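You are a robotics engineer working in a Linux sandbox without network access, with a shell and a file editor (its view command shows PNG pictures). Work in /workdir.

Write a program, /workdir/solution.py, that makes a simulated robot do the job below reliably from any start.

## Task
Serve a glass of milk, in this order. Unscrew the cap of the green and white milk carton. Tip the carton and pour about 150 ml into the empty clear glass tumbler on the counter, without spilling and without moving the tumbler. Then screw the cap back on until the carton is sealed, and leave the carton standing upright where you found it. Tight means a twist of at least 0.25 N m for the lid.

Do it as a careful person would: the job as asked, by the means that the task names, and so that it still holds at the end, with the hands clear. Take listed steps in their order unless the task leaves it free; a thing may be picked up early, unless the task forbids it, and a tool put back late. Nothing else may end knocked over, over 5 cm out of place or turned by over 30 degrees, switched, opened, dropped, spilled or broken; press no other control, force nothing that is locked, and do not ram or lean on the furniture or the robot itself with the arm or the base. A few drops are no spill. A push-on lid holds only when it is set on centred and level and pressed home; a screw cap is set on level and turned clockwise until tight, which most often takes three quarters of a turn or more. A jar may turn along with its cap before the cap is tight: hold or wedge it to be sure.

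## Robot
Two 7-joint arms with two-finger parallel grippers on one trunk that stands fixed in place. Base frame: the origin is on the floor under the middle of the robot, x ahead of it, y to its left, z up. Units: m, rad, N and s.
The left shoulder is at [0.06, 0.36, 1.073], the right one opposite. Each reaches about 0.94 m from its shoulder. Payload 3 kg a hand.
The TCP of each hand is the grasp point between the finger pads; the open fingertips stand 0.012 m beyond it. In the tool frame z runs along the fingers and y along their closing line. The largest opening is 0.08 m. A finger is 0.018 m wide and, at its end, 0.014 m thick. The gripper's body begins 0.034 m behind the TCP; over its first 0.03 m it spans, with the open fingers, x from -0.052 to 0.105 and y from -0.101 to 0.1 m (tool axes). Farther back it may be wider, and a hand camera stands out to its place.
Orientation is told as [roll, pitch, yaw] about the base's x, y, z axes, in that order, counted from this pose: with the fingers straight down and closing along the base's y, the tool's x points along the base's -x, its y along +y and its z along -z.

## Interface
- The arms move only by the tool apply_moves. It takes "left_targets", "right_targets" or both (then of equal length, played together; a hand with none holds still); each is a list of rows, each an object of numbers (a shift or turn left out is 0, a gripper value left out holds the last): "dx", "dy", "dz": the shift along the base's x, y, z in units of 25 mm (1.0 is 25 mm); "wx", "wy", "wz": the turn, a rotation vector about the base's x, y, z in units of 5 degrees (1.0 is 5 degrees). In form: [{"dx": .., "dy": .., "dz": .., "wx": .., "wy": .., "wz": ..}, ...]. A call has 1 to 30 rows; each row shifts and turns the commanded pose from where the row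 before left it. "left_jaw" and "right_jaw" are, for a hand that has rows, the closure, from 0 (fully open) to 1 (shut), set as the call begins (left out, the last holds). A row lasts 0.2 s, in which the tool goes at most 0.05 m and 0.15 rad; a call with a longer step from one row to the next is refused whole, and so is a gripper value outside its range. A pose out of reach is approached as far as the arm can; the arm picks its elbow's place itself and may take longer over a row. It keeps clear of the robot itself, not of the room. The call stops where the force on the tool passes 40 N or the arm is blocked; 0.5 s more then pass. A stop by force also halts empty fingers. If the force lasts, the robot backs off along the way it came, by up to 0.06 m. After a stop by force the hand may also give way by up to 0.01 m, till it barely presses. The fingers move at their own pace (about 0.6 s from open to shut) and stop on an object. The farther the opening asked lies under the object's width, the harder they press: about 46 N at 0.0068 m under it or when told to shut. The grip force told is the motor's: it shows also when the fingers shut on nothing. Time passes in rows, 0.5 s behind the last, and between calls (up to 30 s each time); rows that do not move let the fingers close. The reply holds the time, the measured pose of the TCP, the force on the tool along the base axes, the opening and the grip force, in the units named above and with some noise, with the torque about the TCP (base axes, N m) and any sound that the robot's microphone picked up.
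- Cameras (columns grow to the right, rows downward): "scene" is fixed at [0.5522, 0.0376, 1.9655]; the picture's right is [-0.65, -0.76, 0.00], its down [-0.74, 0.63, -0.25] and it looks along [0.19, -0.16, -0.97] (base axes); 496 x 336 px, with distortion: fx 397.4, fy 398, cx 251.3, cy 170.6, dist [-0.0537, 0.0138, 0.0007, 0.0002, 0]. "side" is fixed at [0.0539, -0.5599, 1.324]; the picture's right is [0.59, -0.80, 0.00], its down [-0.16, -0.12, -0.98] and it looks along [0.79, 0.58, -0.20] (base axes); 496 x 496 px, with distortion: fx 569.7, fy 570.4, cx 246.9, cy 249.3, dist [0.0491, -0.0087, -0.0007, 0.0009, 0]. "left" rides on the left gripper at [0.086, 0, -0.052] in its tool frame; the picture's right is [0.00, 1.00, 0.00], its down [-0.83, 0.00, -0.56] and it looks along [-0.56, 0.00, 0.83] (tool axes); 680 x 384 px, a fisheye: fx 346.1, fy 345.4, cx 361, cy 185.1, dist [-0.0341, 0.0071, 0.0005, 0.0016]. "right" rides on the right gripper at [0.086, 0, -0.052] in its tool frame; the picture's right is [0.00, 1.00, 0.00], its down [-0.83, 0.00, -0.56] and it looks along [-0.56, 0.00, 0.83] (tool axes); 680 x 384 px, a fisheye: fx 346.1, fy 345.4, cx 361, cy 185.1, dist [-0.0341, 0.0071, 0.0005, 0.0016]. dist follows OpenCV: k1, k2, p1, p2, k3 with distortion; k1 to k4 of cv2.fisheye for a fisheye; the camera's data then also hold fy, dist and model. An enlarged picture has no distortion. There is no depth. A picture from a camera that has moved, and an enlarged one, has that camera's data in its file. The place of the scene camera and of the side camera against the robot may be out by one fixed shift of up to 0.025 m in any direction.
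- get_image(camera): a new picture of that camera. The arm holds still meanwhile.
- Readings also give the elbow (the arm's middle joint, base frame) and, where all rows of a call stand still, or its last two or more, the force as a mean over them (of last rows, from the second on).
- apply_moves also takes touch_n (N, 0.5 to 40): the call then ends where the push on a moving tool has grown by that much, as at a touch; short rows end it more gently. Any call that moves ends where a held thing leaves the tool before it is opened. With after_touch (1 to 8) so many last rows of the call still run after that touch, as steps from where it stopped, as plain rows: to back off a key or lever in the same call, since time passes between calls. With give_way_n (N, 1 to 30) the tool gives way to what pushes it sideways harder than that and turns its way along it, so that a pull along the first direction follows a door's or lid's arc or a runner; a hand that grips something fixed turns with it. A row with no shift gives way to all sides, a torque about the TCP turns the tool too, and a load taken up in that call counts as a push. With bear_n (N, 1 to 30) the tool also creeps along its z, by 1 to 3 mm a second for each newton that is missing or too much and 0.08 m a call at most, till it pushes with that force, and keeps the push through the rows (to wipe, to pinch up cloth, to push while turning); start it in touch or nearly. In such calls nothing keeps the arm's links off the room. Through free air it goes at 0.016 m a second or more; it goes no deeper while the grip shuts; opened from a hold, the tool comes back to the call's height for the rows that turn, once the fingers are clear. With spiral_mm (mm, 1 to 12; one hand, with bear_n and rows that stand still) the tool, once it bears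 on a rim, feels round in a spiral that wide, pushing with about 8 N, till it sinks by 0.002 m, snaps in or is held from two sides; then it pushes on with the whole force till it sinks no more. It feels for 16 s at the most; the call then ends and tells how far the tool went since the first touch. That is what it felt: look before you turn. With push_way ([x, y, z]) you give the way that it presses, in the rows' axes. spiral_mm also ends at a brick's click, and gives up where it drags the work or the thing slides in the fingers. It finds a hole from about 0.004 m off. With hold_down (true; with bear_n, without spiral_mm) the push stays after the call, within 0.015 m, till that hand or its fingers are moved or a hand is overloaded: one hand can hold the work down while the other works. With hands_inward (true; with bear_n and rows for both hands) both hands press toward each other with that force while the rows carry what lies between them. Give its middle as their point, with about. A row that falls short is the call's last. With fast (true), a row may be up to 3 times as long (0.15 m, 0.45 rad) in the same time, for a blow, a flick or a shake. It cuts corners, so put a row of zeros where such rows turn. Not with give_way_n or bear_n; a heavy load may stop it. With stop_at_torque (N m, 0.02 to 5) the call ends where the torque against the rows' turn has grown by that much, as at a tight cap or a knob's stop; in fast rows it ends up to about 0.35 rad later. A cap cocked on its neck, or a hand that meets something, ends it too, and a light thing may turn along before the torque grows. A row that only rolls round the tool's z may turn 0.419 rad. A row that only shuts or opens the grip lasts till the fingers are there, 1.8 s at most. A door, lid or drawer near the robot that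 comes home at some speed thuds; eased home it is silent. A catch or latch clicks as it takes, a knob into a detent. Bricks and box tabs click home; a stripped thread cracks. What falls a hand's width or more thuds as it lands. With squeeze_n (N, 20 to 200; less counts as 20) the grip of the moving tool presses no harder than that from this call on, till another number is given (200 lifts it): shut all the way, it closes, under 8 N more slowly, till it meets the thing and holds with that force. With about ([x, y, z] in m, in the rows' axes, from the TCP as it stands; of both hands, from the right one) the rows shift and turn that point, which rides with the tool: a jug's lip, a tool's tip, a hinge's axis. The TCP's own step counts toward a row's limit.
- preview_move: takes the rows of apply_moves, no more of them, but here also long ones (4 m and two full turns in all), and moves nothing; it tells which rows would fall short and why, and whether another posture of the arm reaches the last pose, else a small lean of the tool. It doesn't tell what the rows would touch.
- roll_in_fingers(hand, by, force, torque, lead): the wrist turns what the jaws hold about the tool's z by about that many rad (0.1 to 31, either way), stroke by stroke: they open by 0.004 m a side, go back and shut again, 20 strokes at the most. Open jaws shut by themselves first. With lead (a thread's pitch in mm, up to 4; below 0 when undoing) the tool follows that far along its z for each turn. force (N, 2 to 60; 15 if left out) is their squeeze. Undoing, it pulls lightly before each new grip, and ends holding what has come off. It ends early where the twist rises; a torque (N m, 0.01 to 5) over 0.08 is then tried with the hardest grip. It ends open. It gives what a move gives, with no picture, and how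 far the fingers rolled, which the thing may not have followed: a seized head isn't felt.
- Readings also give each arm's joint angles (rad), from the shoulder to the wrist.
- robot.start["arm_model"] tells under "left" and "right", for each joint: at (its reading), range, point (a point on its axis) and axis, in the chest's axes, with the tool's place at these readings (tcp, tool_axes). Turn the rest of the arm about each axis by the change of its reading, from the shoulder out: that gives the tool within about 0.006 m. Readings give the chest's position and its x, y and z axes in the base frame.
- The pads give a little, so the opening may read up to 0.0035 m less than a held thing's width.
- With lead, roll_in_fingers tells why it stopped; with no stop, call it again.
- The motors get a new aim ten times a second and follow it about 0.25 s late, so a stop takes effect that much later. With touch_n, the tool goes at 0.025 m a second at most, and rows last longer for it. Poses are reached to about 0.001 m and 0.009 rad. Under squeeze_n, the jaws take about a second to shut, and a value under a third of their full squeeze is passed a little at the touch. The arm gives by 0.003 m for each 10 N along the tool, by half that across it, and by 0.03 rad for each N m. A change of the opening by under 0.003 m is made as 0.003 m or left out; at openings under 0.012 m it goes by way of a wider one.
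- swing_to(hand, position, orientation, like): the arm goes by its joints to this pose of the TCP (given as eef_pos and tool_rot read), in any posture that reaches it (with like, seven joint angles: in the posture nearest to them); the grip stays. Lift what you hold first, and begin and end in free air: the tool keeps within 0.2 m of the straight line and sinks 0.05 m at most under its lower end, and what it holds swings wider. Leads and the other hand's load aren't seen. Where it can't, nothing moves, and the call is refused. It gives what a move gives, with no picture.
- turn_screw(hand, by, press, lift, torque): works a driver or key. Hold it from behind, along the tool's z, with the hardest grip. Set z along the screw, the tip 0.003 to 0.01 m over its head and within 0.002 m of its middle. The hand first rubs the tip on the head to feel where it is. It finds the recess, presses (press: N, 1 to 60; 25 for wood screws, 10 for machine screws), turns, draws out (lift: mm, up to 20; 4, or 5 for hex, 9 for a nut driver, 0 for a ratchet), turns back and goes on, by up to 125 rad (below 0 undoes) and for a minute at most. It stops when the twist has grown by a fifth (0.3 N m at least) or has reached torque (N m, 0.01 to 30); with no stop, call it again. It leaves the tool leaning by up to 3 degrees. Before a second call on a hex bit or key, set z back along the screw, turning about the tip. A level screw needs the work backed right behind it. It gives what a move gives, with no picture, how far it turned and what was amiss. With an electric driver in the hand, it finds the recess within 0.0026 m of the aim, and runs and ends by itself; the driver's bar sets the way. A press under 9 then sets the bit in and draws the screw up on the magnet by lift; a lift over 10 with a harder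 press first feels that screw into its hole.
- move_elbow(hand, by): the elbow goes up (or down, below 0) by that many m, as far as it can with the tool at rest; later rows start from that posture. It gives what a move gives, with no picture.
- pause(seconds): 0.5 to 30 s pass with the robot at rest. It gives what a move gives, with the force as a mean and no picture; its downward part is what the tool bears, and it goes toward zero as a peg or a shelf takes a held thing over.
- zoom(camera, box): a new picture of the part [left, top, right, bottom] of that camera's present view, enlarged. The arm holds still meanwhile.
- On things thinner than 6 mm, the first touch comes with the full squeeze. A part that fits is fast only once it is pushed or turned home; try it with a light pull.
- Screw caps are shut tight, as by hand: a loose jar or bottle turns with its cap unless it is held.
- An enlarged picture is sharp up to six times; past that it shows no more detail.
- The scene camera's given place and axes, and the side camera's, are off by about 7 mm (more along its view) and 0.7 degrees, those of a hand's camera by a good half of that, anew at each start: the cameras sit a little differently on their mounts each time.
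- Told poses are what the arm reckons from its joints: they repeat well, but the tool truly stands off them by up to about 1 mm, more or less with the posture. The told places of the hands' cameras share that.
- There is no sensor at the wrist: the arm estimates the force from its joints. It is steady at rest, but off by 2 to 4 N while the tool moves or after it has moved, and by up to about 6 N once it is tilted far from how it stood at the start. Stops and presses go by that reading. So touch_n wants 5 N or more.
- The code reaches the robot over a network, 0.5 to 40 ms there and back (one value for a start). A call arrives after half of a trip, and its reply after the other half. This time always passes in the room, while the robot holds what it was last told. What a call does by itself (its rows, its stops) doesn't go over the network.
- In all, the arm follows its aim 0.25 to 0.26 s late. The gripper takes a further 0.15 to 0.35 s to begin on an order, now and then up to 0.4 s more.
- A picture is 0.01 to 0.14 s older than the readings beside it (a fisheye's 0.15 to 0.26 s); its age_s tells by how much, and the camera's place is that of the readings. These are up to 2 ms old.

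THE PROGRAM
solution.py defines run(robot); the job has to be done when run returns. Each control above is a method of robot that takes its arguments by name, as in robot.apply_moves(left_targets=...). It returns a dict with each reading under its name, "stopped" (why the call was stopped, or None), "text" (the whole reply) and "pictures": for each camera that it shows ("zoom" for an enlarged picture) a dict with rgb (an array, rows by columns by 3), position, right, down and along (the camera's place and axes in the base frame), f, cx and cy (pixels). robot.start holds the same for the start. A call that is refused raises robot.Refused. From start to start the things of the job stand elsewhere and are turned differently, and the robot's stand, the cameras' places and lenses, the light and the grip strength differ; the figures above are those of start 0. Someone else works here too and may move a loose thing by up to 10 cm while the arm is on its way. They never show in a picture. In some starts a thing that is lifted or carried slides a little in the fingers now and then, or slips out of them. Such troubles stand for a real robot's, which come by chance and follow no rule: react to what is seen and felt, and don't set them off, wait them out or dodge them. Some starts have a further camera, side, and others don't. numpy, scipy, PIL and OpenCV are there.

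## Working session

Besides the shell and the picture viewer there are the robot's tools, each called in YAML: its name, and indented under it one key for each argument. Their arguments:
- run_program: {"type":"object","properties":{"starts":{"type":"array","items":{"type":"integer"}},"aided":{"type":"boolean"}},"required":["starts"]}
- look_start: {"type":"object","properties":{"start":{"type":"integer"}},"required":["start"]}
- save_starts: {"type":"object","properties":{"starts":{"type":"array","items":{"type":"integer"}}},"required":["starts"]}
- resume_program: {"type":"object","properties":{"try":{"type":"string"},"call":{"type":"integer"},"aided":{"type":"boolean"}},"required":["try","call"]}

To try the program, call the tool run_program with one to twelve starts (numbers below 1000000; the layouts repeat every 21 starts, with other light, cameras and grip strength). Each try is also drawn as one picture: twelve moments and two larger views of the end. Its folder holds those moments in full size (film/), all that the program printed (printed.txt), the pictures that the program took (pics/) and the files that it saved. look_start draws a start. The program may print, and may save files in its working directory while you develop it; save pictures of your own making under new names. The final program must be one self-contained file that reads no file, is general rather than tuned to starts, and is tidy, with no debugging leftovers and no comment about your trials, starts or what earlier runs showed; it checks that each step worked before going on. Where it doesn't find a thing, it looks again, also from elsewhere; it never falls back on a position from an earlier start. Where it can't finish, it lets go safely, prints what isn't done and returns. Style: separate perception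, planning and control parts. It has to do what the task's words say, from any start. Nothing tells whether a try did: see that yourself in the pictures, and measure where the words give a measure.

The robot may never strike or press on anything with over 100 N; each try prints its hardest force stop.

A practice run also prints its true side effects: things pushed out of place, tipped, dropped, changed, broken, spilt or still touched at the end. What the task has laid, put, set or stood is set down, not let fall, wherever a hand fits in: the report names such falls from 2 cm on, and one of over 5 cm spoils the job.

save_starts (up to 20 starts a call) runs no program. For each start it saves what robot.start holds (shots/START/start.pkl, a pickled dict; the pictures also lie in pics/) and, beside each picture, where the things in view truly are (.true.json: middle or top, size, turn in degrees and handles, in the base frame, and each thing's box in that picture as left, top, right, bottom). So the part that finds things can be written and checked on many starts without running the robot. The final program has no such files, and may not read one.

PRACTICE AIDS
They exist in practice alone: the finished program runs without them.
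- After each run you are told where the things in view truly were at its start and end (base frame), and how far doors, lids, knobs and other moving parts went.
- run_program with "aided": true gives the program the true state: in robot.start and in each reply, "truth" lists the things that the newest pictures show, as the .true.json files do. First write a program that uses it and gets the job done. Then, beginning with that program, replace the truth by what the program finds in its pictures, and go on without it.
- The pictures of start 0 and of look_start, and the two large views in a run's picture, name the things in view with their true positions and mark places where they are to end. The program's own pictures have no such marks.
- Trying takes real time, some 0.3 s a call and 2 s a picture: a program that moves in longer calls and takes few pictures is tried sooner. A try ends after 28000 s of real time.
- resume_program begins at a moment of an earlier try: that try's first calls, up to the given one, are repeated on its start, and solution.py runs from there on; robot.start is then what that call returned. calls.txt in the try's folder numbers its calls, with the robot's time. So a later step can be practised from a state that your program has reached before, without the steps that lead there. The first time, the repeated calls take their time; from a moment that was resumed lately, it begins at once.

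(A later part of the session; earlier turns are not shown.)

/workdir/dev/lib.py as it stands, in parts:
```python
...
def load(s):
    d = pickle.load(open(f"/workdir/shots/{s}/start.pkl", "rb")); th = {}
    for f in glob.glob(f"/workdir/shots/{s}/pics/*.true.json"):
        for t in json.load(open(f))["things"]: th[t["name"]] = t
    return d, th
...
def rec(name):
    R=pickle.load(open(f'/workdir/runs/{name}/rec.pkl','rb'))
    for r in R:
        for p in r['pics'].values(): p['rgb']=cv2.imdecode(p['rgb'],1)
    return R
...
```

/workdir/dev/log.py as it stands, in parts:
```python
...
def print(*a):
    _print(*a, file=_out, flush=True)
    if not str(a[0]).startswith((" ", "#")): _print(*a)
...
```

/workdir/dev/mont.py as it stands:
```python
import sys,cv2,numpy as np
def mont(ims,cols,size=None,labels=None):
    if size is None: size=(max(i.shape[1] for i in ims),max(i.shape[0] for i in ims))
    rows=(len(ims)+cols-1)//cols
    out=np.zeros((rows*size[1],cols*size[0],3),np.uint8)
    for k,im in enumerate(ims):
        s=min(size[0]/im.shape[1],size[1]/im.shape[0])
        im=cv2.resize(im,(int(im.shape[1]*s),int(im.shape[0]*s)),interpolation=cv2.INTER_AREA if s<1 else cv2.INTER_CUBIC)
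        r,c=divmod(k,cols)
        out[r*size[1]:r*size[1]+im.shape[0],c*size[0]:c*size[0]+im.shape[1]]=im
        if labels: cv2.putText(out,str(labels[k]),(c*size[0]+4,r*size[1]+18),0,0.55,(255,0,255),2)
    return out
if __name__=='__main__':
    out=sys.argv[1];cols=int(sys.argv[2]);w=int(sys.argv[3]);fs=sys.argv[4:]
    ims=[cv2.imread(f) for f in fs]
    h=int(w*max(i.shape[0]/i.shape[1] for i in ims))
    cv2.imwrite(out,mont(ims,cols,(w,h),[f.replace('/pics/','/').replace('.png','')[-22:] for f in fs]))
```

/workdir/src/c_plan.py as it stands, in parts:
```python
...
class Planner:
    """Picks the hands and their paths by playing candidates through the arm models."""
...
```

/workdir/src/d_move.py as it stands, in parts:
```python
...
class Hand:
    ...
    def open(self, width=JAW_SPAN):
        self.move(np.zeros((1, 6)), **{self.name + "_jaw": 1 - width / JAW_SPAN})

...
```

```bash
cd /workdir/dev; cat > t35.py <<'E'
from lib import *
n,h,a,b=sys.argv[1],sys.argv[2],int(sys.argv[3]),int(sys.argv[4])
R=pickle.load(open(f'/workdir/runs/{n}/rec.pkl','rb')); P=Planner(R[0]['rep']); print(P.rest[h]); t=0
for r in R:
    p=r['rep']
    if a<=r['n']<=b and h+'_targets' in r['kw']: print(r['n'],r['tag'][-18:],len(r['kw'][h+'_targets']),f"{p['clock']-t:.1f}",np.array(p[h+'_eef_pos']).round(2),np.degrees(p[h+'_tool_rot']).round(),np.array(p[h+'_joint angles']).round(2),np.array(p[h+'_elbow']).round(2))
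    t=p.get('clock',t)
E
python t35.py 013_start23 right 44 205
```

```text
[-0.01  -0.538 -0.102  1.951 -0.053  1.726 -0.406]
44 open_carton 1 1.3 [ 0.42 -0.42  1.32] [ 0.  0. 17.] [-0.4  -0.54  0.15  1.95  0.08  1.73 -0.56] [-0.02 -0.31  1.39]
45 open_carton 14 3.4 [ 0.58 -0.02  1.25] [-0.  0. 33.] [ 0.01  0.32  0.73  1.26 -0.21  1.64  0.12] [ 0.22 -0.3   1.35]
47 _carton/sight_neck 10 2.7 [ 0.59 -0.02  1.2 ] [  0.  -0. -27.] [ 0.07  0.25  0.59  1.45 -0.14  1.48  1.14] [ 0.2  -0.3   1.36]
49 _carton/sight_neck 25 5.6 [ 0.58 -0.02  1.2 ] [ -0.  -0. 153.] [-0.26  0.35  1.03  1.45 -0.3   1.5  -1.92] [ 0.22 -0.33  1.35]
52 open_carton 18 4.4 [ 0.59 -0.02  1.2 ] [ 0.  0. 33.] [-0.02  0.28  0.7   1.44 -0.17  1.49  0.1 ] [ 0.21 -0.31  1.36]
53 open_carton 8 2.1 [ 0.59 -0.02  1.16] [-0.  0. 33.] [-0.07  0.27  0.75  1.57 -0.19  1.37  0.12] [ 0.21 -0.31  1.36]
55 open_carton 7 1.9 [ 0.59 -0.02  1.2 ] [   0.    0. -109.] [-0.31  0.39  1.11  1.44 -0.35  1.52 -3.59] [ 0.23 -0.34  1.35]
56 en_carton/park_cap 1 0.8 [ 0.59 -0.02  1.2 ] [   0.    0. -109.] [-0.31  0.39  1.11  1.44 -0.35  1.52 -3.59] [ 0.23 -0.34  1.35]
57 en_carton/park_cap 28 6.1 [ 0.58 -0.33  1.2 ] [-0. -0. 45.] [-0.85 -0.21  0.82  1.88  0.15  1.4  -0.85] [ 0.1  -0.31  1.39]
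58 en_carton/park_cap 9 2.3 [ 0.6  -0.33  0.93] [-0.  0. 45.] [-0.78  0.26  0.84  2.23 -0.28  0.76 -0.53] [ 0.2  -0.41  1.37]
59 en_carton/park_cap 6 1.7 [ 0.75 -0.36  0.93] [ 0.  0. 45.] [-0.52  0.68  0.65  1.59 -0.46  1.03 -0.52] [ 0.3  -0.44  1.28]
60 en_carton/park_cap 11 2.7 [ 0.75 -0.36  0.91] [ 0.  0. 45.] [-0.53  0.72  0.66  1.6  -0.5   1.   -0.49] [ 0.31 -0.45  1.27]
61 en_carton/park_cap 1 1.1 [ 0.75 -0.36  0.91] [ 0.  0. 45.] [-0.53  0.72  0.66  1.6  -0.5   1.   -0.49] [ 0.31 -0.45  1.27]
62 en_carton/park_cap 4 1.3 [ 0.75 -0.36  0.93] [ 0.  0. 45.] [-0.54  0.69  0.67  1.59 -0.48  1.03 -0.52] [ 0.3  -0.45  1.28]
64 open_carton 1 0.8 [ 0.75 -0.36  0.93] [ 0.  0. 45.] [-0.54  0.69  0.67  1.59 -0.48  1.03 -0.52] [ 0.3  -0.44  1.28]
65 open_carton 6 1.7 [ 0.75 -0.36  1.05] [ 0. -0. 45.] [-0.56  0.56  0.72  1.48 -0.37  1.24 -0.58] [ 0.28 -0.43  1.31]
66 open_carton 13 3.1 [ 0.42 -0.42  1.32] [-0.  0. 17.] [-0.88 -0.63  0.45  1.94  0.26  1.77 -0.76] [ 0.01 -0.24  1.37]
67 pour 11 2.9 [ 0.7  -0.33  1.19] [  0. -35.  65.] [-0.64  0.14  0.58  1.74  0.55  1.12 -1.4 ] [ 0.18 -0.39  1.38]
69 pour 6 1.7 [ 0.72 -0.28  1.07] [  0. -35.  65.] [-0.58  0.31  0.66  1.86  0.5   0.81 -1.42] [ 0.22 -0.41  1.35]
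148 pour 6 1.9 [ 0.7  -0.33  1.19] [ -1. -35.  65.] [-0.67  0.13  0.62  1.75  0.55  1.1  -1.4 ] [ 0.18 -0.39  1.38]
149 pour 11 2.7 [ 0.42 -0.42  1.32] [ 0. -0. 17.] [-0.87 -0.63  0.44  1.94  0.26  1.77 -0.75] [ 0.01 -0.24  1.37]
150 e_carton/fetch_cap 8 2.2 [ 0.58 -0.33  1.2 ] [ 0.  0. 45.] [-0.78 -0.18  0.77  1.88  0.13  1.4  -0.83] [ 0.1  -0.32  1.4 ]
151 e_carton/fetch_cap 9 2.4 [ 0.6  -0.33  0.93] [-0.  0. 45.] [-0.75  0.25  0.81  2.23 -0.26  0.76 -0.54] [ 0.2  -0.41  1.36]
152 e_carton/fetch_cap 6 1.7 [ 0.75 -0.36  0.93] [-0.  0. 45.] [-0.5   0.68  0.63  1.59 -0.45  1.02 -0.53] [ 0.3  -0.44  1.28]
154 e_carton/fetch_cap 1 0.8 [ 0.75 -0.36  0.93] [-0.  0. 45.] [-0.51  0.67  0.63  1.6  -0.45  1.02 -0.52] [ 0.3  -0.44  1.28]
155 e_carton/fetch_cap 5 1.5 [ 0.75 -0.36  0.91] [ 0.  0. 45.] [-0.52  0.71  0.64  1.6  -0.48  1.   -0.51] [ 0.31 -0.44  1.27]
156 e_carton/fetch_cap 1 1.8 [ 0.75 -0.36  0.91] [ 0. -0. 45.] [-0.52  0.71  0.64  1.6  -0.48  0.99 -0.51] [ 0.31 -0.44  1.27]
157 e_carton/fetch_cap 1 1.1 [ 0.75 -0.36  0.91] [ 0. -0. 45.] [-0.52  0.71  0.64  1.6  -0.48  0.99 -0.51] [ 0.31 -0.44  1.27]
158 e_carton/fetch_cap 14 3.4 [ 0.75 -0.36  0.91] [  0.   0. -45.] [-0.3   0.63  0.36  1.61 -0.26  0.94  0.94] [ 0.31 -0.4   1.28]
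159 e_carton/fetch_cap 1 1.6 [ 0.75 -0.36  0.91] [ -0.   0. -45.] [-0.3   0.63  0.36  1.61 -0.26  0.95  0.94] [ 0.31 -0.41  1.28]
160 e_carton/fetch_cap 4 1.3 [ 0.75 -0.36  0.93] [ -0.   0. -45.] [-0.3   0.61  0.37  1.6  -0.25  0.98  0.93] [ 0.3  -0.4   1.29]
161 e_carton/fetch_cap 14 3.3 [ 0.75 -0.36  0.93] [ 0.  0. 45.] [-0.51  0.68  0.63  1.6  -0.44  1.02 -0.53] [ 0.3  -0.44  1.28]
162 e_carton/fetch_cap 6 1.7 [ 0.6  -0.33  0.93] [ 0.  0. 45.] [-0.74  0.25  0.8   2.23 -0.26  0.75 -0.55] [ 0.2  -0.41  1.36]
163 e_carton/fetch_cap 9 2.3 [ 0.58 -0.33  1.2 ] [ 0.  0. 45.] [-0.83 -0.2   0.8   1.88  0.15  1.4  -0.84] [ 0.1  -0.31  1.39]
165 _carton/sight_neck 11 3.1 [ 0.58 -0.02  1.2 ] [  0.  -0. -27.] [-0.28  0.37  1.07  1.44 -0.33  1.51  1.25] [ 0.23 -0.33  1.35]
167 _carton/sight_neck 25 5.6 [ 0.58 -0.02  1.2 ] [  0.   0. 153.] [-0.44  0.77  1.59  1.4  -0.78  1.71 -1.65] [ 0.29 -0.38  1.3 ]
170 arton/start_thread 7 2.1 [ 0.59 -0.02  1.17] [ -0.  -0. 153.] [-0.49  0.79  1.59  1.49 -0.79  1.63 -1.64] [ 0.3  -0.39  1.3 ]
171 arton/start_thread 7 2.0 [ 0.59 -0.02  1.16] [  0.   0. 153.] [-0.49  0.79  1.58  1.51 -0.8   1.62 -1.63] [ 0.3  -0.39  1.3 ]
172 arton/start_thread 3 1.2 [ 0.59 -0.02  1.16] [  0.   0. 153.] [-0.49  0.79  1.58  1.52 -0.8   1.61 -1.63] [ 0.3  -0.39  1.3 ]
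173 arton/start_thread 10 2.5 [ 0.59 -0.02  1.16] [ 0.  0. 73.] [-0.45  0.55  1.34  1.53 -0.53  1.49 -0.37] [ 0.26 -0.37  1.33]
174 arton/start_thread 5 1.5 [ 0.59 -0.02  1.17] [ 0.  0. 73.] [-0.44  0.54  1.34  1.51 -0.52  1.5  -0.38] [ 0.26 -0.36  1.33]
175 se_carton/park_cap 3 1.2 [ 0.59 -0.02  1.2 ] [ 0.  0. 73.] [-0.4   0.53  1.32  1.42 -0.51  1.58 -0.39] [ 0.26 -0.36  1.34]
176 se_carton/park_cap 10 2.5 [ 0.58 -0.33  1.2 ] [-0. -0. 45.] [-1.6   0.56  1.96  1.86 -0.51  1.51 -0.33] [ 0.13 -0.5   1.36]
177 se_carton/park_cap 9 2.3 [ 0.6  -0.33  0.93] [ 0.  0. 45.] [-1.2   0.6   1.31  2.19 -0.75  0.93 -0.22] [ 0.2  -0.52  1.32]
178 se_carton/park_cap 6 1.7 [ 0.75 -0.36  0.93] [ 0.  0. 45.] [-0.77  0.88  1.03  1.57 -0.81  1.17 -0.35] [ 0.3  -0.5   1.24]
179 se_carton/park_cap 11 2.7 [ 0.75 -0.36  0.91] [ 0.  0. 45.] [-0.76  0.91  1.    1.57 -0.82  1.13 -0.35] [ 0.31 -0.5   1.23]
180 se_carton/park_cap 1 0.9 [ 0.75 -0.36  0.91] [ 0.  0. 45.] [-0.76  0.91  1.    1.57 -0.82  1.13 -0.35] [ 0.31 -0.5   1.23]
181 se_carton/park_cap 4 1.3 [ 0.75 -0.36  0.93] [ 0.  0. 45.] [-0.76  0.88  1.02  1.56 -0.8   1.16 -0.37] [ 0.3  -0.5   1.24]
183 close_carton 1 0.7 [ 0.75 -0.36  0.93] [ 0.  0. 45.] [-0.76  0.88  1.02  1.56 -0.8   1.16 -0.37] [ 0.3  -0.5   1.24]
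184 close_carton 5 1.6 [ 0.75 -0.36  1.05] [ 0.  0. 45.] [-0.78  0.76  1.12  1.44 -0.69  1.36 -0.42] [ 0.28 -0.48  1.28]
185 close_carton 13 3.1 [ 0.42 -0.42  1.32] [-0.  0. 17.] [-2.18  0.78  2.51  1.92 -0.45  1.87  0.04] [-0.   -0.53  1.34]
186 e_carton/fetch_cap 8 2.1 [ 0.58 -0.33  1.2 ] [ 0.  0. 45.] [-1.72  0.42  1.99  1.86 -0.38  1.46 -0.43] [ 0.12 -0.47  1.38]
187 e_carton/fetch_cap 9 2.4 [ 0.6  -0.33  0.93] [-0. -0. 45.] [-1.09  0.44  1.18  2.21 -0.56  0.83 -0.35] [ 0.2  -0.47  1.35]
188 e_carton/fetch_cap 6 1.8 [ 0.75 -0.36  0.93] [ 0.  0. 45.] [-0.68  0.81  0.89  1.55 -0.68  1.11 -0.41] [ 0.31 -0.48  1.25]
190 e_carton/fetch_cap 1 0.8 [ 0.75 -0.36  0.93] [ 0.  0. 45.] [-0.68  0.81  0.89  1.55 -0.67  1.11 -0.42] [ 0.31 -0.48  1.25]
191 e_carton/fetch_cap 5 1.5 [ 0.75 -0.36  0.91] [ 0.  0. 45.] [-0.68  0.84  0.89  1.57 -0.71  1.09 -0.4 ] [ 0.31 -0.48  1.24]
192 e_carton/fetch_cap 1 1.6 [ 0.75 -0.36  0.91] [ 0.  0. 45.] [-0.68  0.84  0.89  1.56 -0.71  1.09 -0.4 ] [ 0.31 -0.48  1.24]
193 e_carton/fetch_cap 1 0.9 [ 0.75 -0.36  0.91] [ 0.  0. 45.] [-0.68  0.84  0.89  1.56 -0.71  1.09 -0.4 ] [ 0.31 -0.48  1.24]
194 e_carton/fetch_cap 14 3.3 [ 0.75 -0.36  0.91] [ -0.   0. -45.] [-0.5   0.72  0.63  1.58 -0.48  1.01  1.06] [ 0.31 -0.44  1.27]
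195 e_carton/fetch_cap 1 1.6 [ 0.75 -0.36  0.91] [ -0.   0. -45.] [-0.5   0.72  0.63  1.57 -0.48  1.01  1.06] [ 0.31 -0.44  1.27]
196 e_carton/fetch_cap 4 1.4 [ 0.75 -0.36  0.93] [  0.  -0. -45.] [-0.51  0.69  0.64  1.57 -0.47  1.03  1.05] [ 0.3  -0.44  1.27]
197 e_carton/fetch_cap 14 3.3 [ 0.75 -0.36  0.93] [-0.  0. 45.] [-0.68  0.81  0.89  1.56 -0.68  1.11 -0.41] [ 0.31 -0.48  1.25]
198 e_carton/fetch_cap 6 1.7 [ 0.6  -0.33  0.93] [ 0.  0. 45.] [-1.1   0.44  1.18  2.21 -0.56  0.84 -0.35] [ 0.2  -0.47  1.35]
199 e_carton/fetch_cap 9 2.3 [ 0.58 -0.33  1.2 ] [ 0.  0. 45.] [-1.74  0.39  2.    1.86 -0.35  1.46 -0.46] [ 0.12 -0.46  1.38]
201 _carton/sight_neck 12 3.2 [ 0.59 -0.02  1.2 ] [  0.  -0. -27.] [-1.7  -0.37  2.07  1.44  0.33  1.51  0.84] [ 0.15 -0.22  1.35]
203 _carton/sight_neck 25 5.6 [ 0.59 -0.02  1.2 ] [ -0.   0. 153.] [-1.97 -0.27  2.44  1.45  0.18  1.48 -2.19] [ 0.17 -0.25  1.36]
```

```bash
cd /workdir; wc -l src/*.py; cat src/a_head.py; cat src/d_move.py
```

```text
  127 src/a_head.py
  437 src/b_see.py
  462 src/c_plan.py
   96 src/d_move.py
  447 src/e_job.py
 1569 total
"""Serve a glass of milk with two arms.

One hand (the holder) takes the carton by its sides and keeps it to the end.  The other
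(the helper) unscrews the cap, sets it on the counter, watches the level in the glass
through its camera while the holder pours, and screws the cap on again.

A pose is [x, y, z, yaw, pitch, spin]: from fingers straight down, the tool is pitched
forward, then turned about the vertical, and spun about its own z.
"""
import contextlib
import itertools
import time
import warnings
from dataclasses import dataclass, replace

import cv2
import numpy as np
from scipy import ndimage, optimize
from scipy.spatial.transform import Rotation

# The things of the job (m, ml, N m).
COUNTER_Z = 0.900
WORKTOP = (0.56, -0.50), (1.04, 0.50)   # corners of the region within reach that is searched
EDGE_BAND = 0.007           # width of the bright band along the counter's front
FREE_DEPTH = 0.165          # strip along the counter's front that no handle or knob reaches
APPLIANCE_DEPTH = 0.215     # from the counter's front to the appliances on it
APPLIANCE_TOP = 1.20
CARTON_SIDE = 0.068
CARTON_ROUNDING = 0.003
CARTON_HEIGHT = 0.2215
SHOULDER_HEIGHT = 0.219
NECK_HEIGHT = 0.233
NECK_RADIUS = 0.0107
FLANGE_DROP = 0.011         # from the neck's top down to the rim of the white flange
FLANGE_RADIUS = 0.0155
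CAP_TOP = 0.236
CAP_SKIRT = 0.008           # from the neck's top down to the rim of the shut cap
CAP_HEIGHT = 0.011
CAP_RADIUS = 0.013
THREAD_PITCH_MM = 3.0
GLASS_HEIGHT = 0.092
GLASS_RADIUS = 0.040
GLASS_FLOOR = 0.010
RIM_HEIGHT = 0.091
RIM_RADIUS = 0.0387
WANTED_ML = 150.0
SEALED_TORQUE = 0.25

# The robot.
HANDS = ("left", "right")
SIDE = {"left": 1.0, "right": -1.0}
OTHER = {"left": "right", "right": "left"}
JAW_SPAN = 0.080
EYE_IN_TOOL = np.array([0.086, 0.0, -0.052])
EYE_LEAN = np.radians(34.1)
FINGERS_DOWN = np.diag([-1.0, 1.0, -1.0])
UP = np.array([0.0, 0.0, 1.0])


class Trouble(Exception):
    """A step that could not be done."""


class Slipped(Trouble):
    """A held thing has left the fingers of a hand, or sits too badly in them to go on."""

    def __init__(self, hand):
        super().__init__(f"what the {hand} hand held has slipped")
        self.hand = hand


# ----------------------------------------------------------------------------- geometry

def unit(v):
    return v / np.linalg.norm(v, axis=-1, keepdims=True)


def heading(angle):
    angle = np.asarray(angle, float)
    return np.stack([np.cos(angle), np.sin(angle), np.zeros_like(angle)], -1)


def wrapped(angle, period=2 * np.pi):
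    return (angle + period / 2) % period - period / 2


def turn(vector):
    return Rotation.from_rotvec(vector).as_matrix()


def turn_between(start, end):
    return Rotation.from_matrix(end @ np.swapaxes(start, -1, -2)).as_rotvec()


def nearest_rotation(matrix):
    u, _, vt = np.linalg.svd(matrix)
    return u @ vt


def pose_axes(pose):
    pose = np.asarray(pose, float)
    angles = pose[..., 3:].reshape(-1, 3) * [1, -1, -1]
    return (Rotation.from_euler("ZYZ", angles).as_matrix() @ FINGERS_DOWN).reshape(pose.shape[:-1] + (3, 3))


def in_base(pose, points):
    """Base-frame places of tool-frame points, for any number of poses."""
    pose = np.asarray(pose, float)
    return pose[..., None, :3] + np.atleast_2d(points) @ np.swapaxes(pose_axes(pose), -1, -2)


def shifted(pose, by):
    return np.asarray(pose, float) + np.concatenate([by, np.zeros(3)])


def circle(centre, radius, count=48):
    return np.asarray(centre, float) + radius * heading(np.arange(count) * 2 * np.pi / count)


def between(waypoints, steps):
    """Poses along the legs of a path (or of a batch of paths), without its first pose."""
    waypoints = np.asarray(waypoints, float)
    share = np.arange(1, steps + 1)[:, None] / steps
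    legs = waypoints[..., :-1, None, :] + share * np.diff(waypoints, axis=-2)[..., None, :]
    return legs.reshape(waypoints.shape[:-2] + (-1, 6))




# ----------------------------------------------------------------------------- control

class Hand:
    """Moves one hand and reads it.  While it carries the carton, its poses ride with the carton's slide."""

    def __init__(self, robot, name, readings):
        self.robot, self.name, self.readings = robot, name, readings
        self.aim = down_pose(self.read("eef_pos"), 0.0)
        self.slide, self.mount = np.zeros(3), np.zeros(6)

    def call(self, control, **arguments):
        reply = getattr(self.robot, control)(**arguments)
        self.readings.update(reply)
        return reply["stopped"]

    def read(self, what):
        return np.array(self.readings[f"{self.name}_{what}"], float)

    def picture(self):
        return self.robot.get_image(camera=self.name)["pictures"][self.name]

    def view(self):
        return View(self.picture(), self.mount)

    def move(self, steps, **options):
        """Plays rows of shifts (m) and turns (rad); returns why they were stopped, if they were."""
        rows = [dict(zip(("dx", "dy", "dz", "wx", "wy", "wz"), map(float, step)))
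                for step in np.asarray(steps) / np.repeat([0.025, np.radians(5)], 3)]
        for first in range(0, len(rows), 30):
            stopped = self.call("apply_moves", **{self.name + "_targets": rows[first:first + 30]}, **options)
            if stopped:
                return stopped

    def glide(self, goal, speed=0.2, spin=0.7, **options):
        """One straight, gently started move; returns why it was stopped, if it was."""
        shift, pivot = np.array([self.slide[0], 0, self.slide[1]]), turn([0, self.slide[2], 0])
        tool = Rotation.from_euler("xyz", self.read("tool_rot")).as_matrix() @ FINGERS_DOWN
        here, lag = self.read("eef_pos") + tool @ shift, turn_between(pose_axes(self.aim), tool @ pivot)
        yaw, pitch, roll = np.abs(goal - self.aim)[3:]
        seconds = max(np.linalg.norm(goal[:3] - here) / speed, (np.hypot(yaw + roll, pitch) + np.linalg.norm(lag)) / spin, 0.01)
        count = int(np.ceil(seconds / 0.2)) + 2 * (seconds > 0.08)
        pace = np.minimum(np.minimum(np.arange(count) + 1, count - np.arange(count)), 3)
        share = np.concatenate([[0], np.cumsum(pace) / pace.sum()])[:, None]
        frames = turn((1 - share) * lag) @ pose_axes(self.aim + share * (goal - self.aim)) @ pivot.T
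        places = here + share * (goal[:3] - here) - frames @ shift
        stopped = self.move(np.hstack([np.diff(places, axis=0), turn_between(frames[:-1], frames[1:])]), **options)
        done = np.argmin(np.linalg.norm(places - self.read("eef_pos"), axis=1)) if stopped else -1
        self.aim = self.aim + share[done] * (goal - self.aim)
        return stopped

    def go(self, waypoints, **options):
        """Moves through free air."""
        for goal in np.atleast_2d(waypoints):
            stopped = self.glide(goal, **options)
            if stopped:
                raise Slipped(self.name) if "left the tool" in stopped else Trouble(f"the {self.name} hand was {stopped}")

    def view_from(self, pose, **options):
        self.go(pose, **options)
        return self.view()

    def lower(self, goal, beyond=0.005):
        """Goes down till it meets something; that is expected at the goal."""
        for _ in range(3):
            stopped = self.glide(shifted(goal, -beyond * UP), speed=0.015, touch_n=6)
            if not stopped or self.aim[2] < goal[2] + 0.006:
                return

    def rise(self, height):
        self.go(shifted(self.aim, max(height - self.aim[2], 0) * UP))

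    def swing(self, pose, posture):
        with warnings.catch_warnings():
            warnings.simplefilter("ignore")
            angles = Rotation.from_matrix(pose_axes(pose) @ FINGERS_DOWN).as_euler("xyz")
        stopped = self.call("swing_to", hand=self.name, position=pose[:3].tolist(), orientation=angles.tolist(),
                            like=posture.tolist())
        if stopped:
            raise Trouble(f"the {self.name} hand was {stopped}")
        self.aim = pose.copy()

    def open(self, width=JAW_SPAN):
        self.move(np.zeros((1, 6)), **{self.name + "_jaw": 1 - width / JAW_SPAN})

    def shut(self):
        self.open(0.0)

    def holds(self, width):
        return -0.005 < self.read("width") - width < 0.003

    def adopt_pose(self, last_joint):
        """Takes the present pose, fingers down, as the aim after the robot has turned the wrist by itself."""
        yaw = self.aim[3] + SIDE[self.name] * (self.read("joint angles")[6] - last_joint)
        self.aim = down_pose(self.read("eef_pos"), yaw + wrapped(self.read("tool_rot")[2] - yaw))
```

```bash
cd /workdir; cat src/e_job.py
```

```text
CAP_OPENING = 0.045
CAP_HOLD = 0.006            # from the neck's top up to the TCP that holds the shut cap
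TIGHT = SEALED_TORQUE + 0.17
FULLEST_ML, EMPTIEST_ML = 930.0, 20.0
STOP_DELAY = 0.15           # from the last picture of a pour till the milk stops rising


class Job:
    """The steps of the job.  Each starts from what is done so far, so it can be taken up again after a trouble."""

    def __init__(self, robot):
        self.robot, self.readings = robot, dict(robot.start)
        self.hands = {name: Hand(robot, name, self.readings) for name in HANDS}
        self.planner = Planner(robot.start)
        self.scene = self.overview = self.plan = self.holder = self.helper = None
        self.holders = HANDS    # the hands that may hold the carton; the cap is left on the other one's side
        self.home = None        # foot and yaw of the carton where it was first taken
        self.stands = False     # whether the carton was last seen to stand where the scene has it
        self.grip = None        # follows the carton in the fingers while it is held
        self.is_open = False
        self.cap_place = None   # where the cap lies, if that is known
        self.milk = 0.0

    def serve(self):
        if self.persist(self.open_carton, "unscrew the cap"):
            self.persist(self.pour, "pour the milk")
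        else:
            print("Not done: pour the milk.")
        self.persist(self.close_carton, "screw the cap on")
        self.persist(self.put_back, "put the carton back")

    def persist(self, step, words):
        """Tries a step a few times, and tells whether it was done."""
        for _ in range(4):
            try:
                step()
                return True
            except (Trouble, self.robot.Refused) as trouble:
                reason = trouble
            with contextlib.suppress(Trouble, self.robot.Refused):
                self.recover(reason)
        print(f"Not done: {words} ({reason}).")
        return False

    def recover(self, trouble):
        """Frees the helper and, unless only the cap has slipped, stands the carton back where it was taken."""
        if self.plan is None:
            return
        if self.is_open and self.helper.holds(2 * CAP_RADIUS):
            self.park_cap()
        self.withdraw_helper()
        slipped = trouble.hand if isinstance(trouble, Slipped) else None
        if slipped == self.helper.name:
            return
        if self.grip and self.holder.holds(CARTON_SIDE):
            if slipped:
                self.holder.slide = np.array([self.holder.slide[0] - CARRY_LIFT - 0.002, 0.0, 0.0])
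                self.holder.go(self.holder.aim)
            self.holder.go(self.way_back(), speed=0.08)
            self.set_down(self.plan.reach, askew=True)
        else:
            self.release()
            self.holder.rise(self.plan.reach[0, 2])
            self.withdraw_holder()

    # Looking round.

    def overhead(self):
        return View(self.robot.get_image(camera="scene")["pictures"]["scene"])

    def survey(self):
        """Finds the counter, the carton and the glass through both hand cameras."""
        glasses = []
        for aside in np.array([(0, 0, 0), (-0.03, 0.04, 0.01), (0.02, -0.03, 0.03)]):
            for hand in self.hands.values():
                hand.go(rest_pose(hand.name))
            self.overview, pictures = self.overhead(), []
            for hand in self.hands.values():
                for pose in survey_poses(hand.name):
                    hand.go(shifted(pose, aside * [1, SIDE[hand.name], 1]))
                    pictures.append((hand.name, hand.picture()))
                hand.go(rest_pose(hand.name))
            mounts, views, spots = calibrate(pictures)
            (x, y, yaw), quality = find_carton(views)
            carton, earlier = np.array([x, y, COUNTER_Z]), self.scene.carton_yaw if self.scene else 0.0
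            yaw = earlier + wrapped(yaw - earlier, np.pi / 2)
            glass, margin = (self.scene.glass, np.inf) if self.milk else find_glass(views, hidden=carton_corners(carton, yaw))
            if quality > 0.38 and (margin > 1.2 or any(np.linalg.norm(glass - other) < 0.005 for other in glasses)):
                for hand in self.hands.values():
                    hand.mount = mounts[hand.name]
                self.scene, self.stands = Scene(find_edge(views, spots), carton, yaw, glass, spots), True
                return
            glasses.append(glass)
        raise Trouble("the carton or the glass is not found")

    # The carton in the holder's fingers.

    def hold_carton(self):
        """Takes the carton, unless it is held, and brings it to where the helper reaches its cap."""
        for _ in range(3):
            if not self.grip:
                self.move_carton(lambda: self.planner.plan(self.scene, self.holders))
        if not self.grip:
            raise Trouble("no good place for the carton is found")

    def move_carton(self, planned):
        """Looks, takes the carton as then planned and carries it; stands it down again if the plan says so."""
        doubted = None
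        for _ in range(4):
            self.survey()
            plan = planned()
            if plan is None:
                raise Trouble("no way to hold the carton is found")
            self.plan, self.holder, self.helper = plan, self.hands[plan.holder], self.hands[OTHER[plan.holder]]
            if self.take_carton(confirmed=doubted is not None and np.linalg.norm(self.scene.carton - doubted) < 0.003):
                self.carry(plan.carry)
                if plan.leave is not None:
                    self.set_down(plan.leave)
                return
            doubted = self.scene.carton
            if self.holder.aim[2] < plan.reach[0, 2]:
                self.holder.go(plan.reach[1::-1], speed=0.1)
            self.withdraw_holder()
        raise Trouble("the carton could not be taken")

    def take_carton(self, confirmed):
        self.holder.open()
        self.holder.swing(self.plan.reach[0], self.plan.ready_posture)
        if self.reach_carton(confirmed):
            self.holder.shut()
            if self.holder.holds(CARTON_SIDE):
                self.home, self.stands = self.home or (self.scene.carton, self.scene.carton_yaw), False
                self.grip = GripWatch(self.holder.view(), self.plan.reach[2], self.plan.neck)
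                return True
            self.holder.open()
        return False

    def reach_carton(self, confirmed):
        """Brings the open fingers round the carton, as long as it is seen to stay in its place."""
        ready, stand_off, grasp = self.plan.reach
        for pose, speed in ((stand_off, 0.15), ((stand_off + grasp) / 2, 0.1), (grasp, 0.05)):
            if not confirmed and not carton_unmoved(self.overview, self.overhead(), self.scene.carton):
                return False
            self.holder.go(pose, speed=speed)
            if not confirmed and pose is stand_off and not carton_seen_at(self.holder.view(), self.scene.carton, grasp[3]):
                return False
        return True

    def check_grip(self):
        """Measures how the carton sits in the fingers and makes up for a slide; tells whether there was one."""
        likeness = self.grip.update(self.holder.picture())
        up, forward, angle = self.grip.slide
        if likeness < 0.45 or np.hypot(up, forward) > 0.012 or abs(angle) > np.radians(10) or not self.holder.holds(CARTON_SIDE):
            raise Slipped(self.holder.name)
        ends = self.plan.neck - [[0, 0, 0], [NECK_HEIGHT, 0, 0]]
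        moved = np.linalg.norm(slid(ends, self.grip.slide) - slid(ends, self.holder.slide), axis=1).max() > 0.002
        if moved:
            self.holder.slide = self.grip.slide
            self.holder.go(self.holder.aim, speed=0.05, spin=0.3)
        return moved

    def carry(self, waypoints):
        for pose in np.atleast_2d(waypoints):
            self.holder.go(pose, speed=0.08, spin=0.4)
            self.check_grip()

    def way_back(self):
        return self.planner.way_back(self.plan, self.scene, self.holder.aim, self.holder.read("joint angles"))

    def release(self):
        self.holder.open()
        self.grip, self.holder.slide = None, np.zeros(3)

    def withdraw_holder(self):
        self.holder.swing(rest_pose(self.holder.name), self.planner.rest[self.holder.name])

    def set_down(self, poses, askew=False):
        """Lowers the carton from just over the last of the reach poses, lets go and backs away along them.

        A carton that sat askew is squeezed once more, so that it leans on no finger as they leave.
        """
        ready, stand_off, grasp = poses
        self.holder.lower(grasp, 0.03 if askew else 0.008)
        self.release()
        if askew:
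            self.holder.shut()
            self.holder.open()
        self.scene.carton = in_base(grasp, self.plan.neck)[0] - NECK_HEIGHT * UP
        self.scene.carton_yaw += grasp[3] - self.plan.reach[2, 3]
        self.stands = carton_seen_at(self.holder.view_from(stand_off, speed=0.08), self.scene.carton, grasp[3])
        self.holder.go(ready)
        self.withdraw_holder()

    def put_back(self):
        if self.grip:
            self.carry(self.way_back())
            self.set_down(self.plan.reach)
        for _ in range(3):
            if self.home and not self.stands:
                self.survey()
            if not self.home or (np.linalg.norm(self.scene.carton - self.home[0]) < 0.015
                                 and abs(self.scene.carton_yaw - self.home[1]) < np.radians(12)):
                return
            self.move_carton(lambda: self.planner.homing(self.scene, *self.home))
        raise Trouble("the carton is not seen in its place")

    # The cap.

    def cap_yaws(self):
        """The two opposite yaws of the helper between which it works on the cap, the lower first."""
        return sorted(self.plan.cap_yaw + SIDE[self.helper.name] * np.radians([60, -120]))

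    def sight_neck(self):
        """The top of the neck, as the mean of two opposite views, in which the camera's errors cancel."""
        self.check_grip()
        guess = in_base(self.holder.aim, self.plan.neck)[0]
        for height in (HOVER, HOVER, HOVER - 0.01, HOVER + 0.015):
            sights = [find_spout([self.helper.view_from(down_pose(guess + height * UP, yaw))], guess, not self.is_open)
                      for yaw in self.cap_yaws()]
            (first, second), qualities = zip(*sights)
            if not self.check_grip() and min(qualities) > 0.3 and np.linalg.norm(first - second) < 0.010:
                return np.append((first + second)[:2] / 2, guess[2])
        raise Trouble("the neck of the carton is not seen")

    def withdraw_helper(self):
        self.helper.open(CAP_OPENING)
        self.helper.rise(min(self.helper.aim[2] + 0.12, COUNTER_Z + CAP_TOP + 0.11))
        self.helper.go(rest_pose(self.helper.name))

    def open_carton(self):
        if self.is_open:
            return
        self.hold_carton()
        helper, yaw = self.helper, self.plan.cap_yaw
        helper.open(CAP_OPENING)
        helper.go(down_pose(in_base(self.holder.aim, self.plan.neck)[0] + 2 * HOVER * UP, yaw))
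        neck = self.sight_neck()
        helper.go(down_pose(neck + HOVER * UP, yaw))
        helper.go(down_pose(neck + CAP_HOLD * UP, yaw), speed=0.04)
        for _ in range(2):
            last_joint = helper.read("joint angles")[6]
            stopped = helper.call("roll_in_fingers", hand=helper.name, by=-9.0, force=40, lead=-THREAD_PITCH_MM)
            helper.adopt_pose(last_joint)
            if stopped and "come off" in stopped:
                break
        else:
            raise Trouble("the cap does not come off")
        self.is_open, self.holders = True, [self.holder.name]
        helper.go(down_pose(neck + HOVER * UP, helper.aim[3]), speed=0.04)
        self.park_cap()
        self.withdraw_helper()

    def cap_route(self, places):
        route, cost = self.planner.cap_route(self.plan, self.scene, places, self.holder.read("joint angles"))
        if cost >= BLOCKED:
            raise Trouble("the place of the cap is out of reach")
        return route

    def park_cap(self):
        """Sets the held cap on the counter, and leaves the open fingers just over it."""
        route = self.cap_route(parking_places(self.scene, self.helper.name))[:-1]
        self.cap_place = None
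        self.helper.rise(route[0, 2])
        self.helper.go(route)
        self.helper.lower(shifted(route[-1], -CARRY_LIFT * UP))
        self.helper.open(CAP_OPENING)
        self.helper.go(route[-1], speed=0.05)
        self.cap_place = find_cap(self.helper.view(), np.append(route[-1, :2], COUNTER_Z), 0.02)

    def search_cap(self):
        """Looks over the counter for a cap that is not where it was left."""
        for pose in survey_poses(self.helper.name):
            view = self.helper.view_from(pose)
            place = find_cap(view, np.array([self.scene.edge + 0.1, view.position[1], COUNTER_Z]), 0.25)
            if place is not None and place[0] > self.scene.edge:
                self.withdraw_helper()
                return place
        raise Trouble("the cap is not found")

    def fetch_cap(self):
        """Takes the cap from the counter; a grip from two sides first centres it between the fingers."""
        helper = self.helper
        for _ in range(4):
            if self.cap_place is None:
                self.cap_place = self.search_cap()
            expected, route = self.cap_place, self.cap_route([self.cap_place])
            helper.go(route[:-1])
            self.cap_place = find_cap(helper.view(), expected, 0.11)
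            if self.cap_place is not None and np.linalg.norm(self.cap_place - expected) < 0.02:
                for pose in route[-2:]:
                    helper.open(CAP_OPENING)
                    helper.go(down_pose(self.cap_place + CAP_GRIP * UP, pose[3]), speed=0.04)
                    helper.shut()
                if helper.holds(2 * CAP_RADIUS):
                    self.cap_place = None
                    helper.go(route[-1], speed=0.05)
                    helper.go(route[-2::-1])
                    return
            self.withdraw_helper()
        raise Trouble("the cap could not be taken")

    def start_thread(self, neck, feel):
        """Sets the cap on the neck and turns it under a light push; a pull then tells whether the thread holds."""
        helper, yaw = self.helper, self.cap_yaws()[1]
        helper.go(down_pose(neck + (CAP_GRIP + 0.005) * UP, yaw), speed=0.04)
        helper.lower(down_pose(neck + (CAP_HOLD + 0.002) * UP, yaw), beyond=0.002)
        last_joint = helper.read("joint angles")[6]
        helper.move(np.zeros((3, 6)), bear_n=6)
        if feel and helper.read("eef_pos")[2] > neck[2] + CAP_HOLD + 0.003:
            helper.move(np.zeros((3, 6)), bear_n=6, spiral_mm=4)
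        helper.move([[0, 0, 0, 0, 0, -0.14]] * 10, bear_n=6, stop_at_torque=0.35)
        seated = helper.read("eef_pos")[2]
        helper.move([[0, 0, 0.002, 0, 0, 0]] * 5)
        holds = helper.read("eef_pos")[2] < seated + 0.006
        if holds:
            helper.move([[0, 0, -0.0019, 0, 0, 0]] * 4)
        helper.adopt_pose(last_joint)
        return holds

    def tighten(self):
        """Turns the cap home in strokes and lets go of it; returns how far it went (rad)."""
        helper, (low, high) = self.helper, self.cap_yaws()
        moment = lambda: helper.read("moment")[2]
        turned = high - helper.aim[3]
        for _ in range(5):
            slack, twist, yaw, last_joint = [moment()], 0.0, helper.aim[3], helper.read("joint angles")[6]
            while yaw > low and twist < TIGHT:
                step = np.radians(8 if twist < 0.15 else 4)
                helper.move([[0, 0, -step / (2 * np.pi) * THREAD_PITCH_MM / 1000, 0, 0, -step]])
                yaw, turned, twist = yaw - step, turned + step, moment() - np.median(slack)
                if twist < 0.15:
                    slack.append(moment())
            loaded = moment()
            helper.open(CAP_OPENING)
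            helper.adopt_pose(last_joint)
            if twist >= TIGHT and loaded - moment() > SEALED_TORQUE + 0.05:
                return turned
            helper.go(down_pose(helper.aim[:3], high))
            helper.shut()
            if not helper.holds(2 * CAP_RADIUS):
                break
        raise Trouble("the cap does not get tight")

    def close_carton(self):
        for attempt in range(4):
            if not self.is_open:
                return
            self.hold_carton()
            self.fetch_cap()
            neck = self.sight_neck()
            if self.start_thread(neck, feel=attempt > 0):
                self.is_open = False
                cocked = self.tighten() < np.radians(150)
                self.withdraw_helper()
                if cocked:
                    self.open_carton()
            else:
                self.park_cap()
                self.withdraw_helper()
        if self.is_open:
            raise Trouble("the cap does not take the thread")

    # The pour.

    def pour(self):
        doubted = False
        for _ in range(4):
            if self.milk:
                return
            self.hold_carton()
            expected = self.scene.glass
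            way = self.planner.pouring(self.holder.name, self.scene, self.holder.aim, self.holder.read("joint angles"), self.plan.neck)
            if way.cost >= BLOCKED:
                raise Trouble("the glass is out of reach")
            views = [self.helper.view_from(pose) for pose in way.watch[1:]]
            found = find_glass(views, (expected[:2] - 0.15, expected[:2] + 0.15))[0]
            if np.linalg.norm(found - expected) > 0.012:
                self.scene.glass, doubted = found, False
            else:
                self.visit_glass(way, None if doubted else find_rim(views[1], expected))
                doubted = True
            self.helper.go(way.watch[1::-1])
        if not self.milk:
            raise Trouble("the glass is not found")

    def visit_glass(self, way, rim):
        """Brings the carton to the glass, pours if the rim has stayed as it was seen, and comes back."""
        for reached in (1, 2):
            self.carry(way.approach[reached])
            if rim:
                foot, quality = find_rim(self.helper.view(), self.scene.glass)
                if quality < 0.7 * rim[1] or np.linalg.norm(foot - rim[0]) > 0.005:
                    break
        else:
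            self.fill_glass(lambda tilt: pour_pose(self.holder.name, self.scene.glass, way.yaw, tilt, self.plan.neck))
        self.carry(way.approach[reached - 1::-1])

    def fill_glass(self, pose_at):
        holder, left = self.holder, FULLEST_ML
        tilt = lambda: abs(holder.aim[5] - np.pi)
        try:
            self.carry([pose_at(angle) for angle in np.radians([18, 36])])
            gauge = LevelGauge(self.helper.view(), self.scene.glass)
            for _ in range(3):
                left = self.tip(gauge, pose_at, left)
                holder.go(pose_at(max(tilt() - np.radians(30), np.radians(36))))
                holder.call("pause", seconds=1.0)
                level, clearness = gauge.read(self.helper.picture(), self.milk + 70)
                self.milk = level if clearness > 0.3 else self.milk
                if self.milk > WANTED_ML - 12 or left <= EMPTIEST_ML:
                    break
                left += 60
        finally:
            holder.go([pose_at(angle) for angle in np.linspace(tilt(), 0, 4)[1:]], spin=0.5)
        self.check_grip()
        if abs(self.milk - WANTED_ML) > 25:
            print(f"The glass holds about {self.milk:.0f} ml.")

    def tip(self, gauge, pose_at, left):
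        """Tilts on, step by step, till the milk is about to reach its mark; left is what the carton holds at a tilt."""
        times, levels = [], []
        for step in itertools.count():
            if left <= EMPTIEST_ML:
                return left
            left -= 25 if self.milk < 60 else 10
            self.holder.go(pose_at(tilt_holding(left)))
            level, clearness = gauge.read(self.helper.picture(), self.milk + 70)
            if clearness > 0.35 or self.milk:
                self.milk = max(self.milk, level)
                times.append(self.readings["clock"])
                levels.append(level)
            elif step % 3 == 2:
                self.check_grip()
            if len(levels) >= 3:
                rate, level = np.polyfit(np.array(times[-4:]) - times[-1], levels[-4:], 1)
                spare = (WANTED_ML - level) / max(rate, 5.0) - STOP_DELAY
                if spare < 0.75:
                    time.sleep(max(spare, 0.0))
                    return left
            if self.milk >= WANTED_ML:
                return left


def run(robot):
    Job(robot).serve()
```

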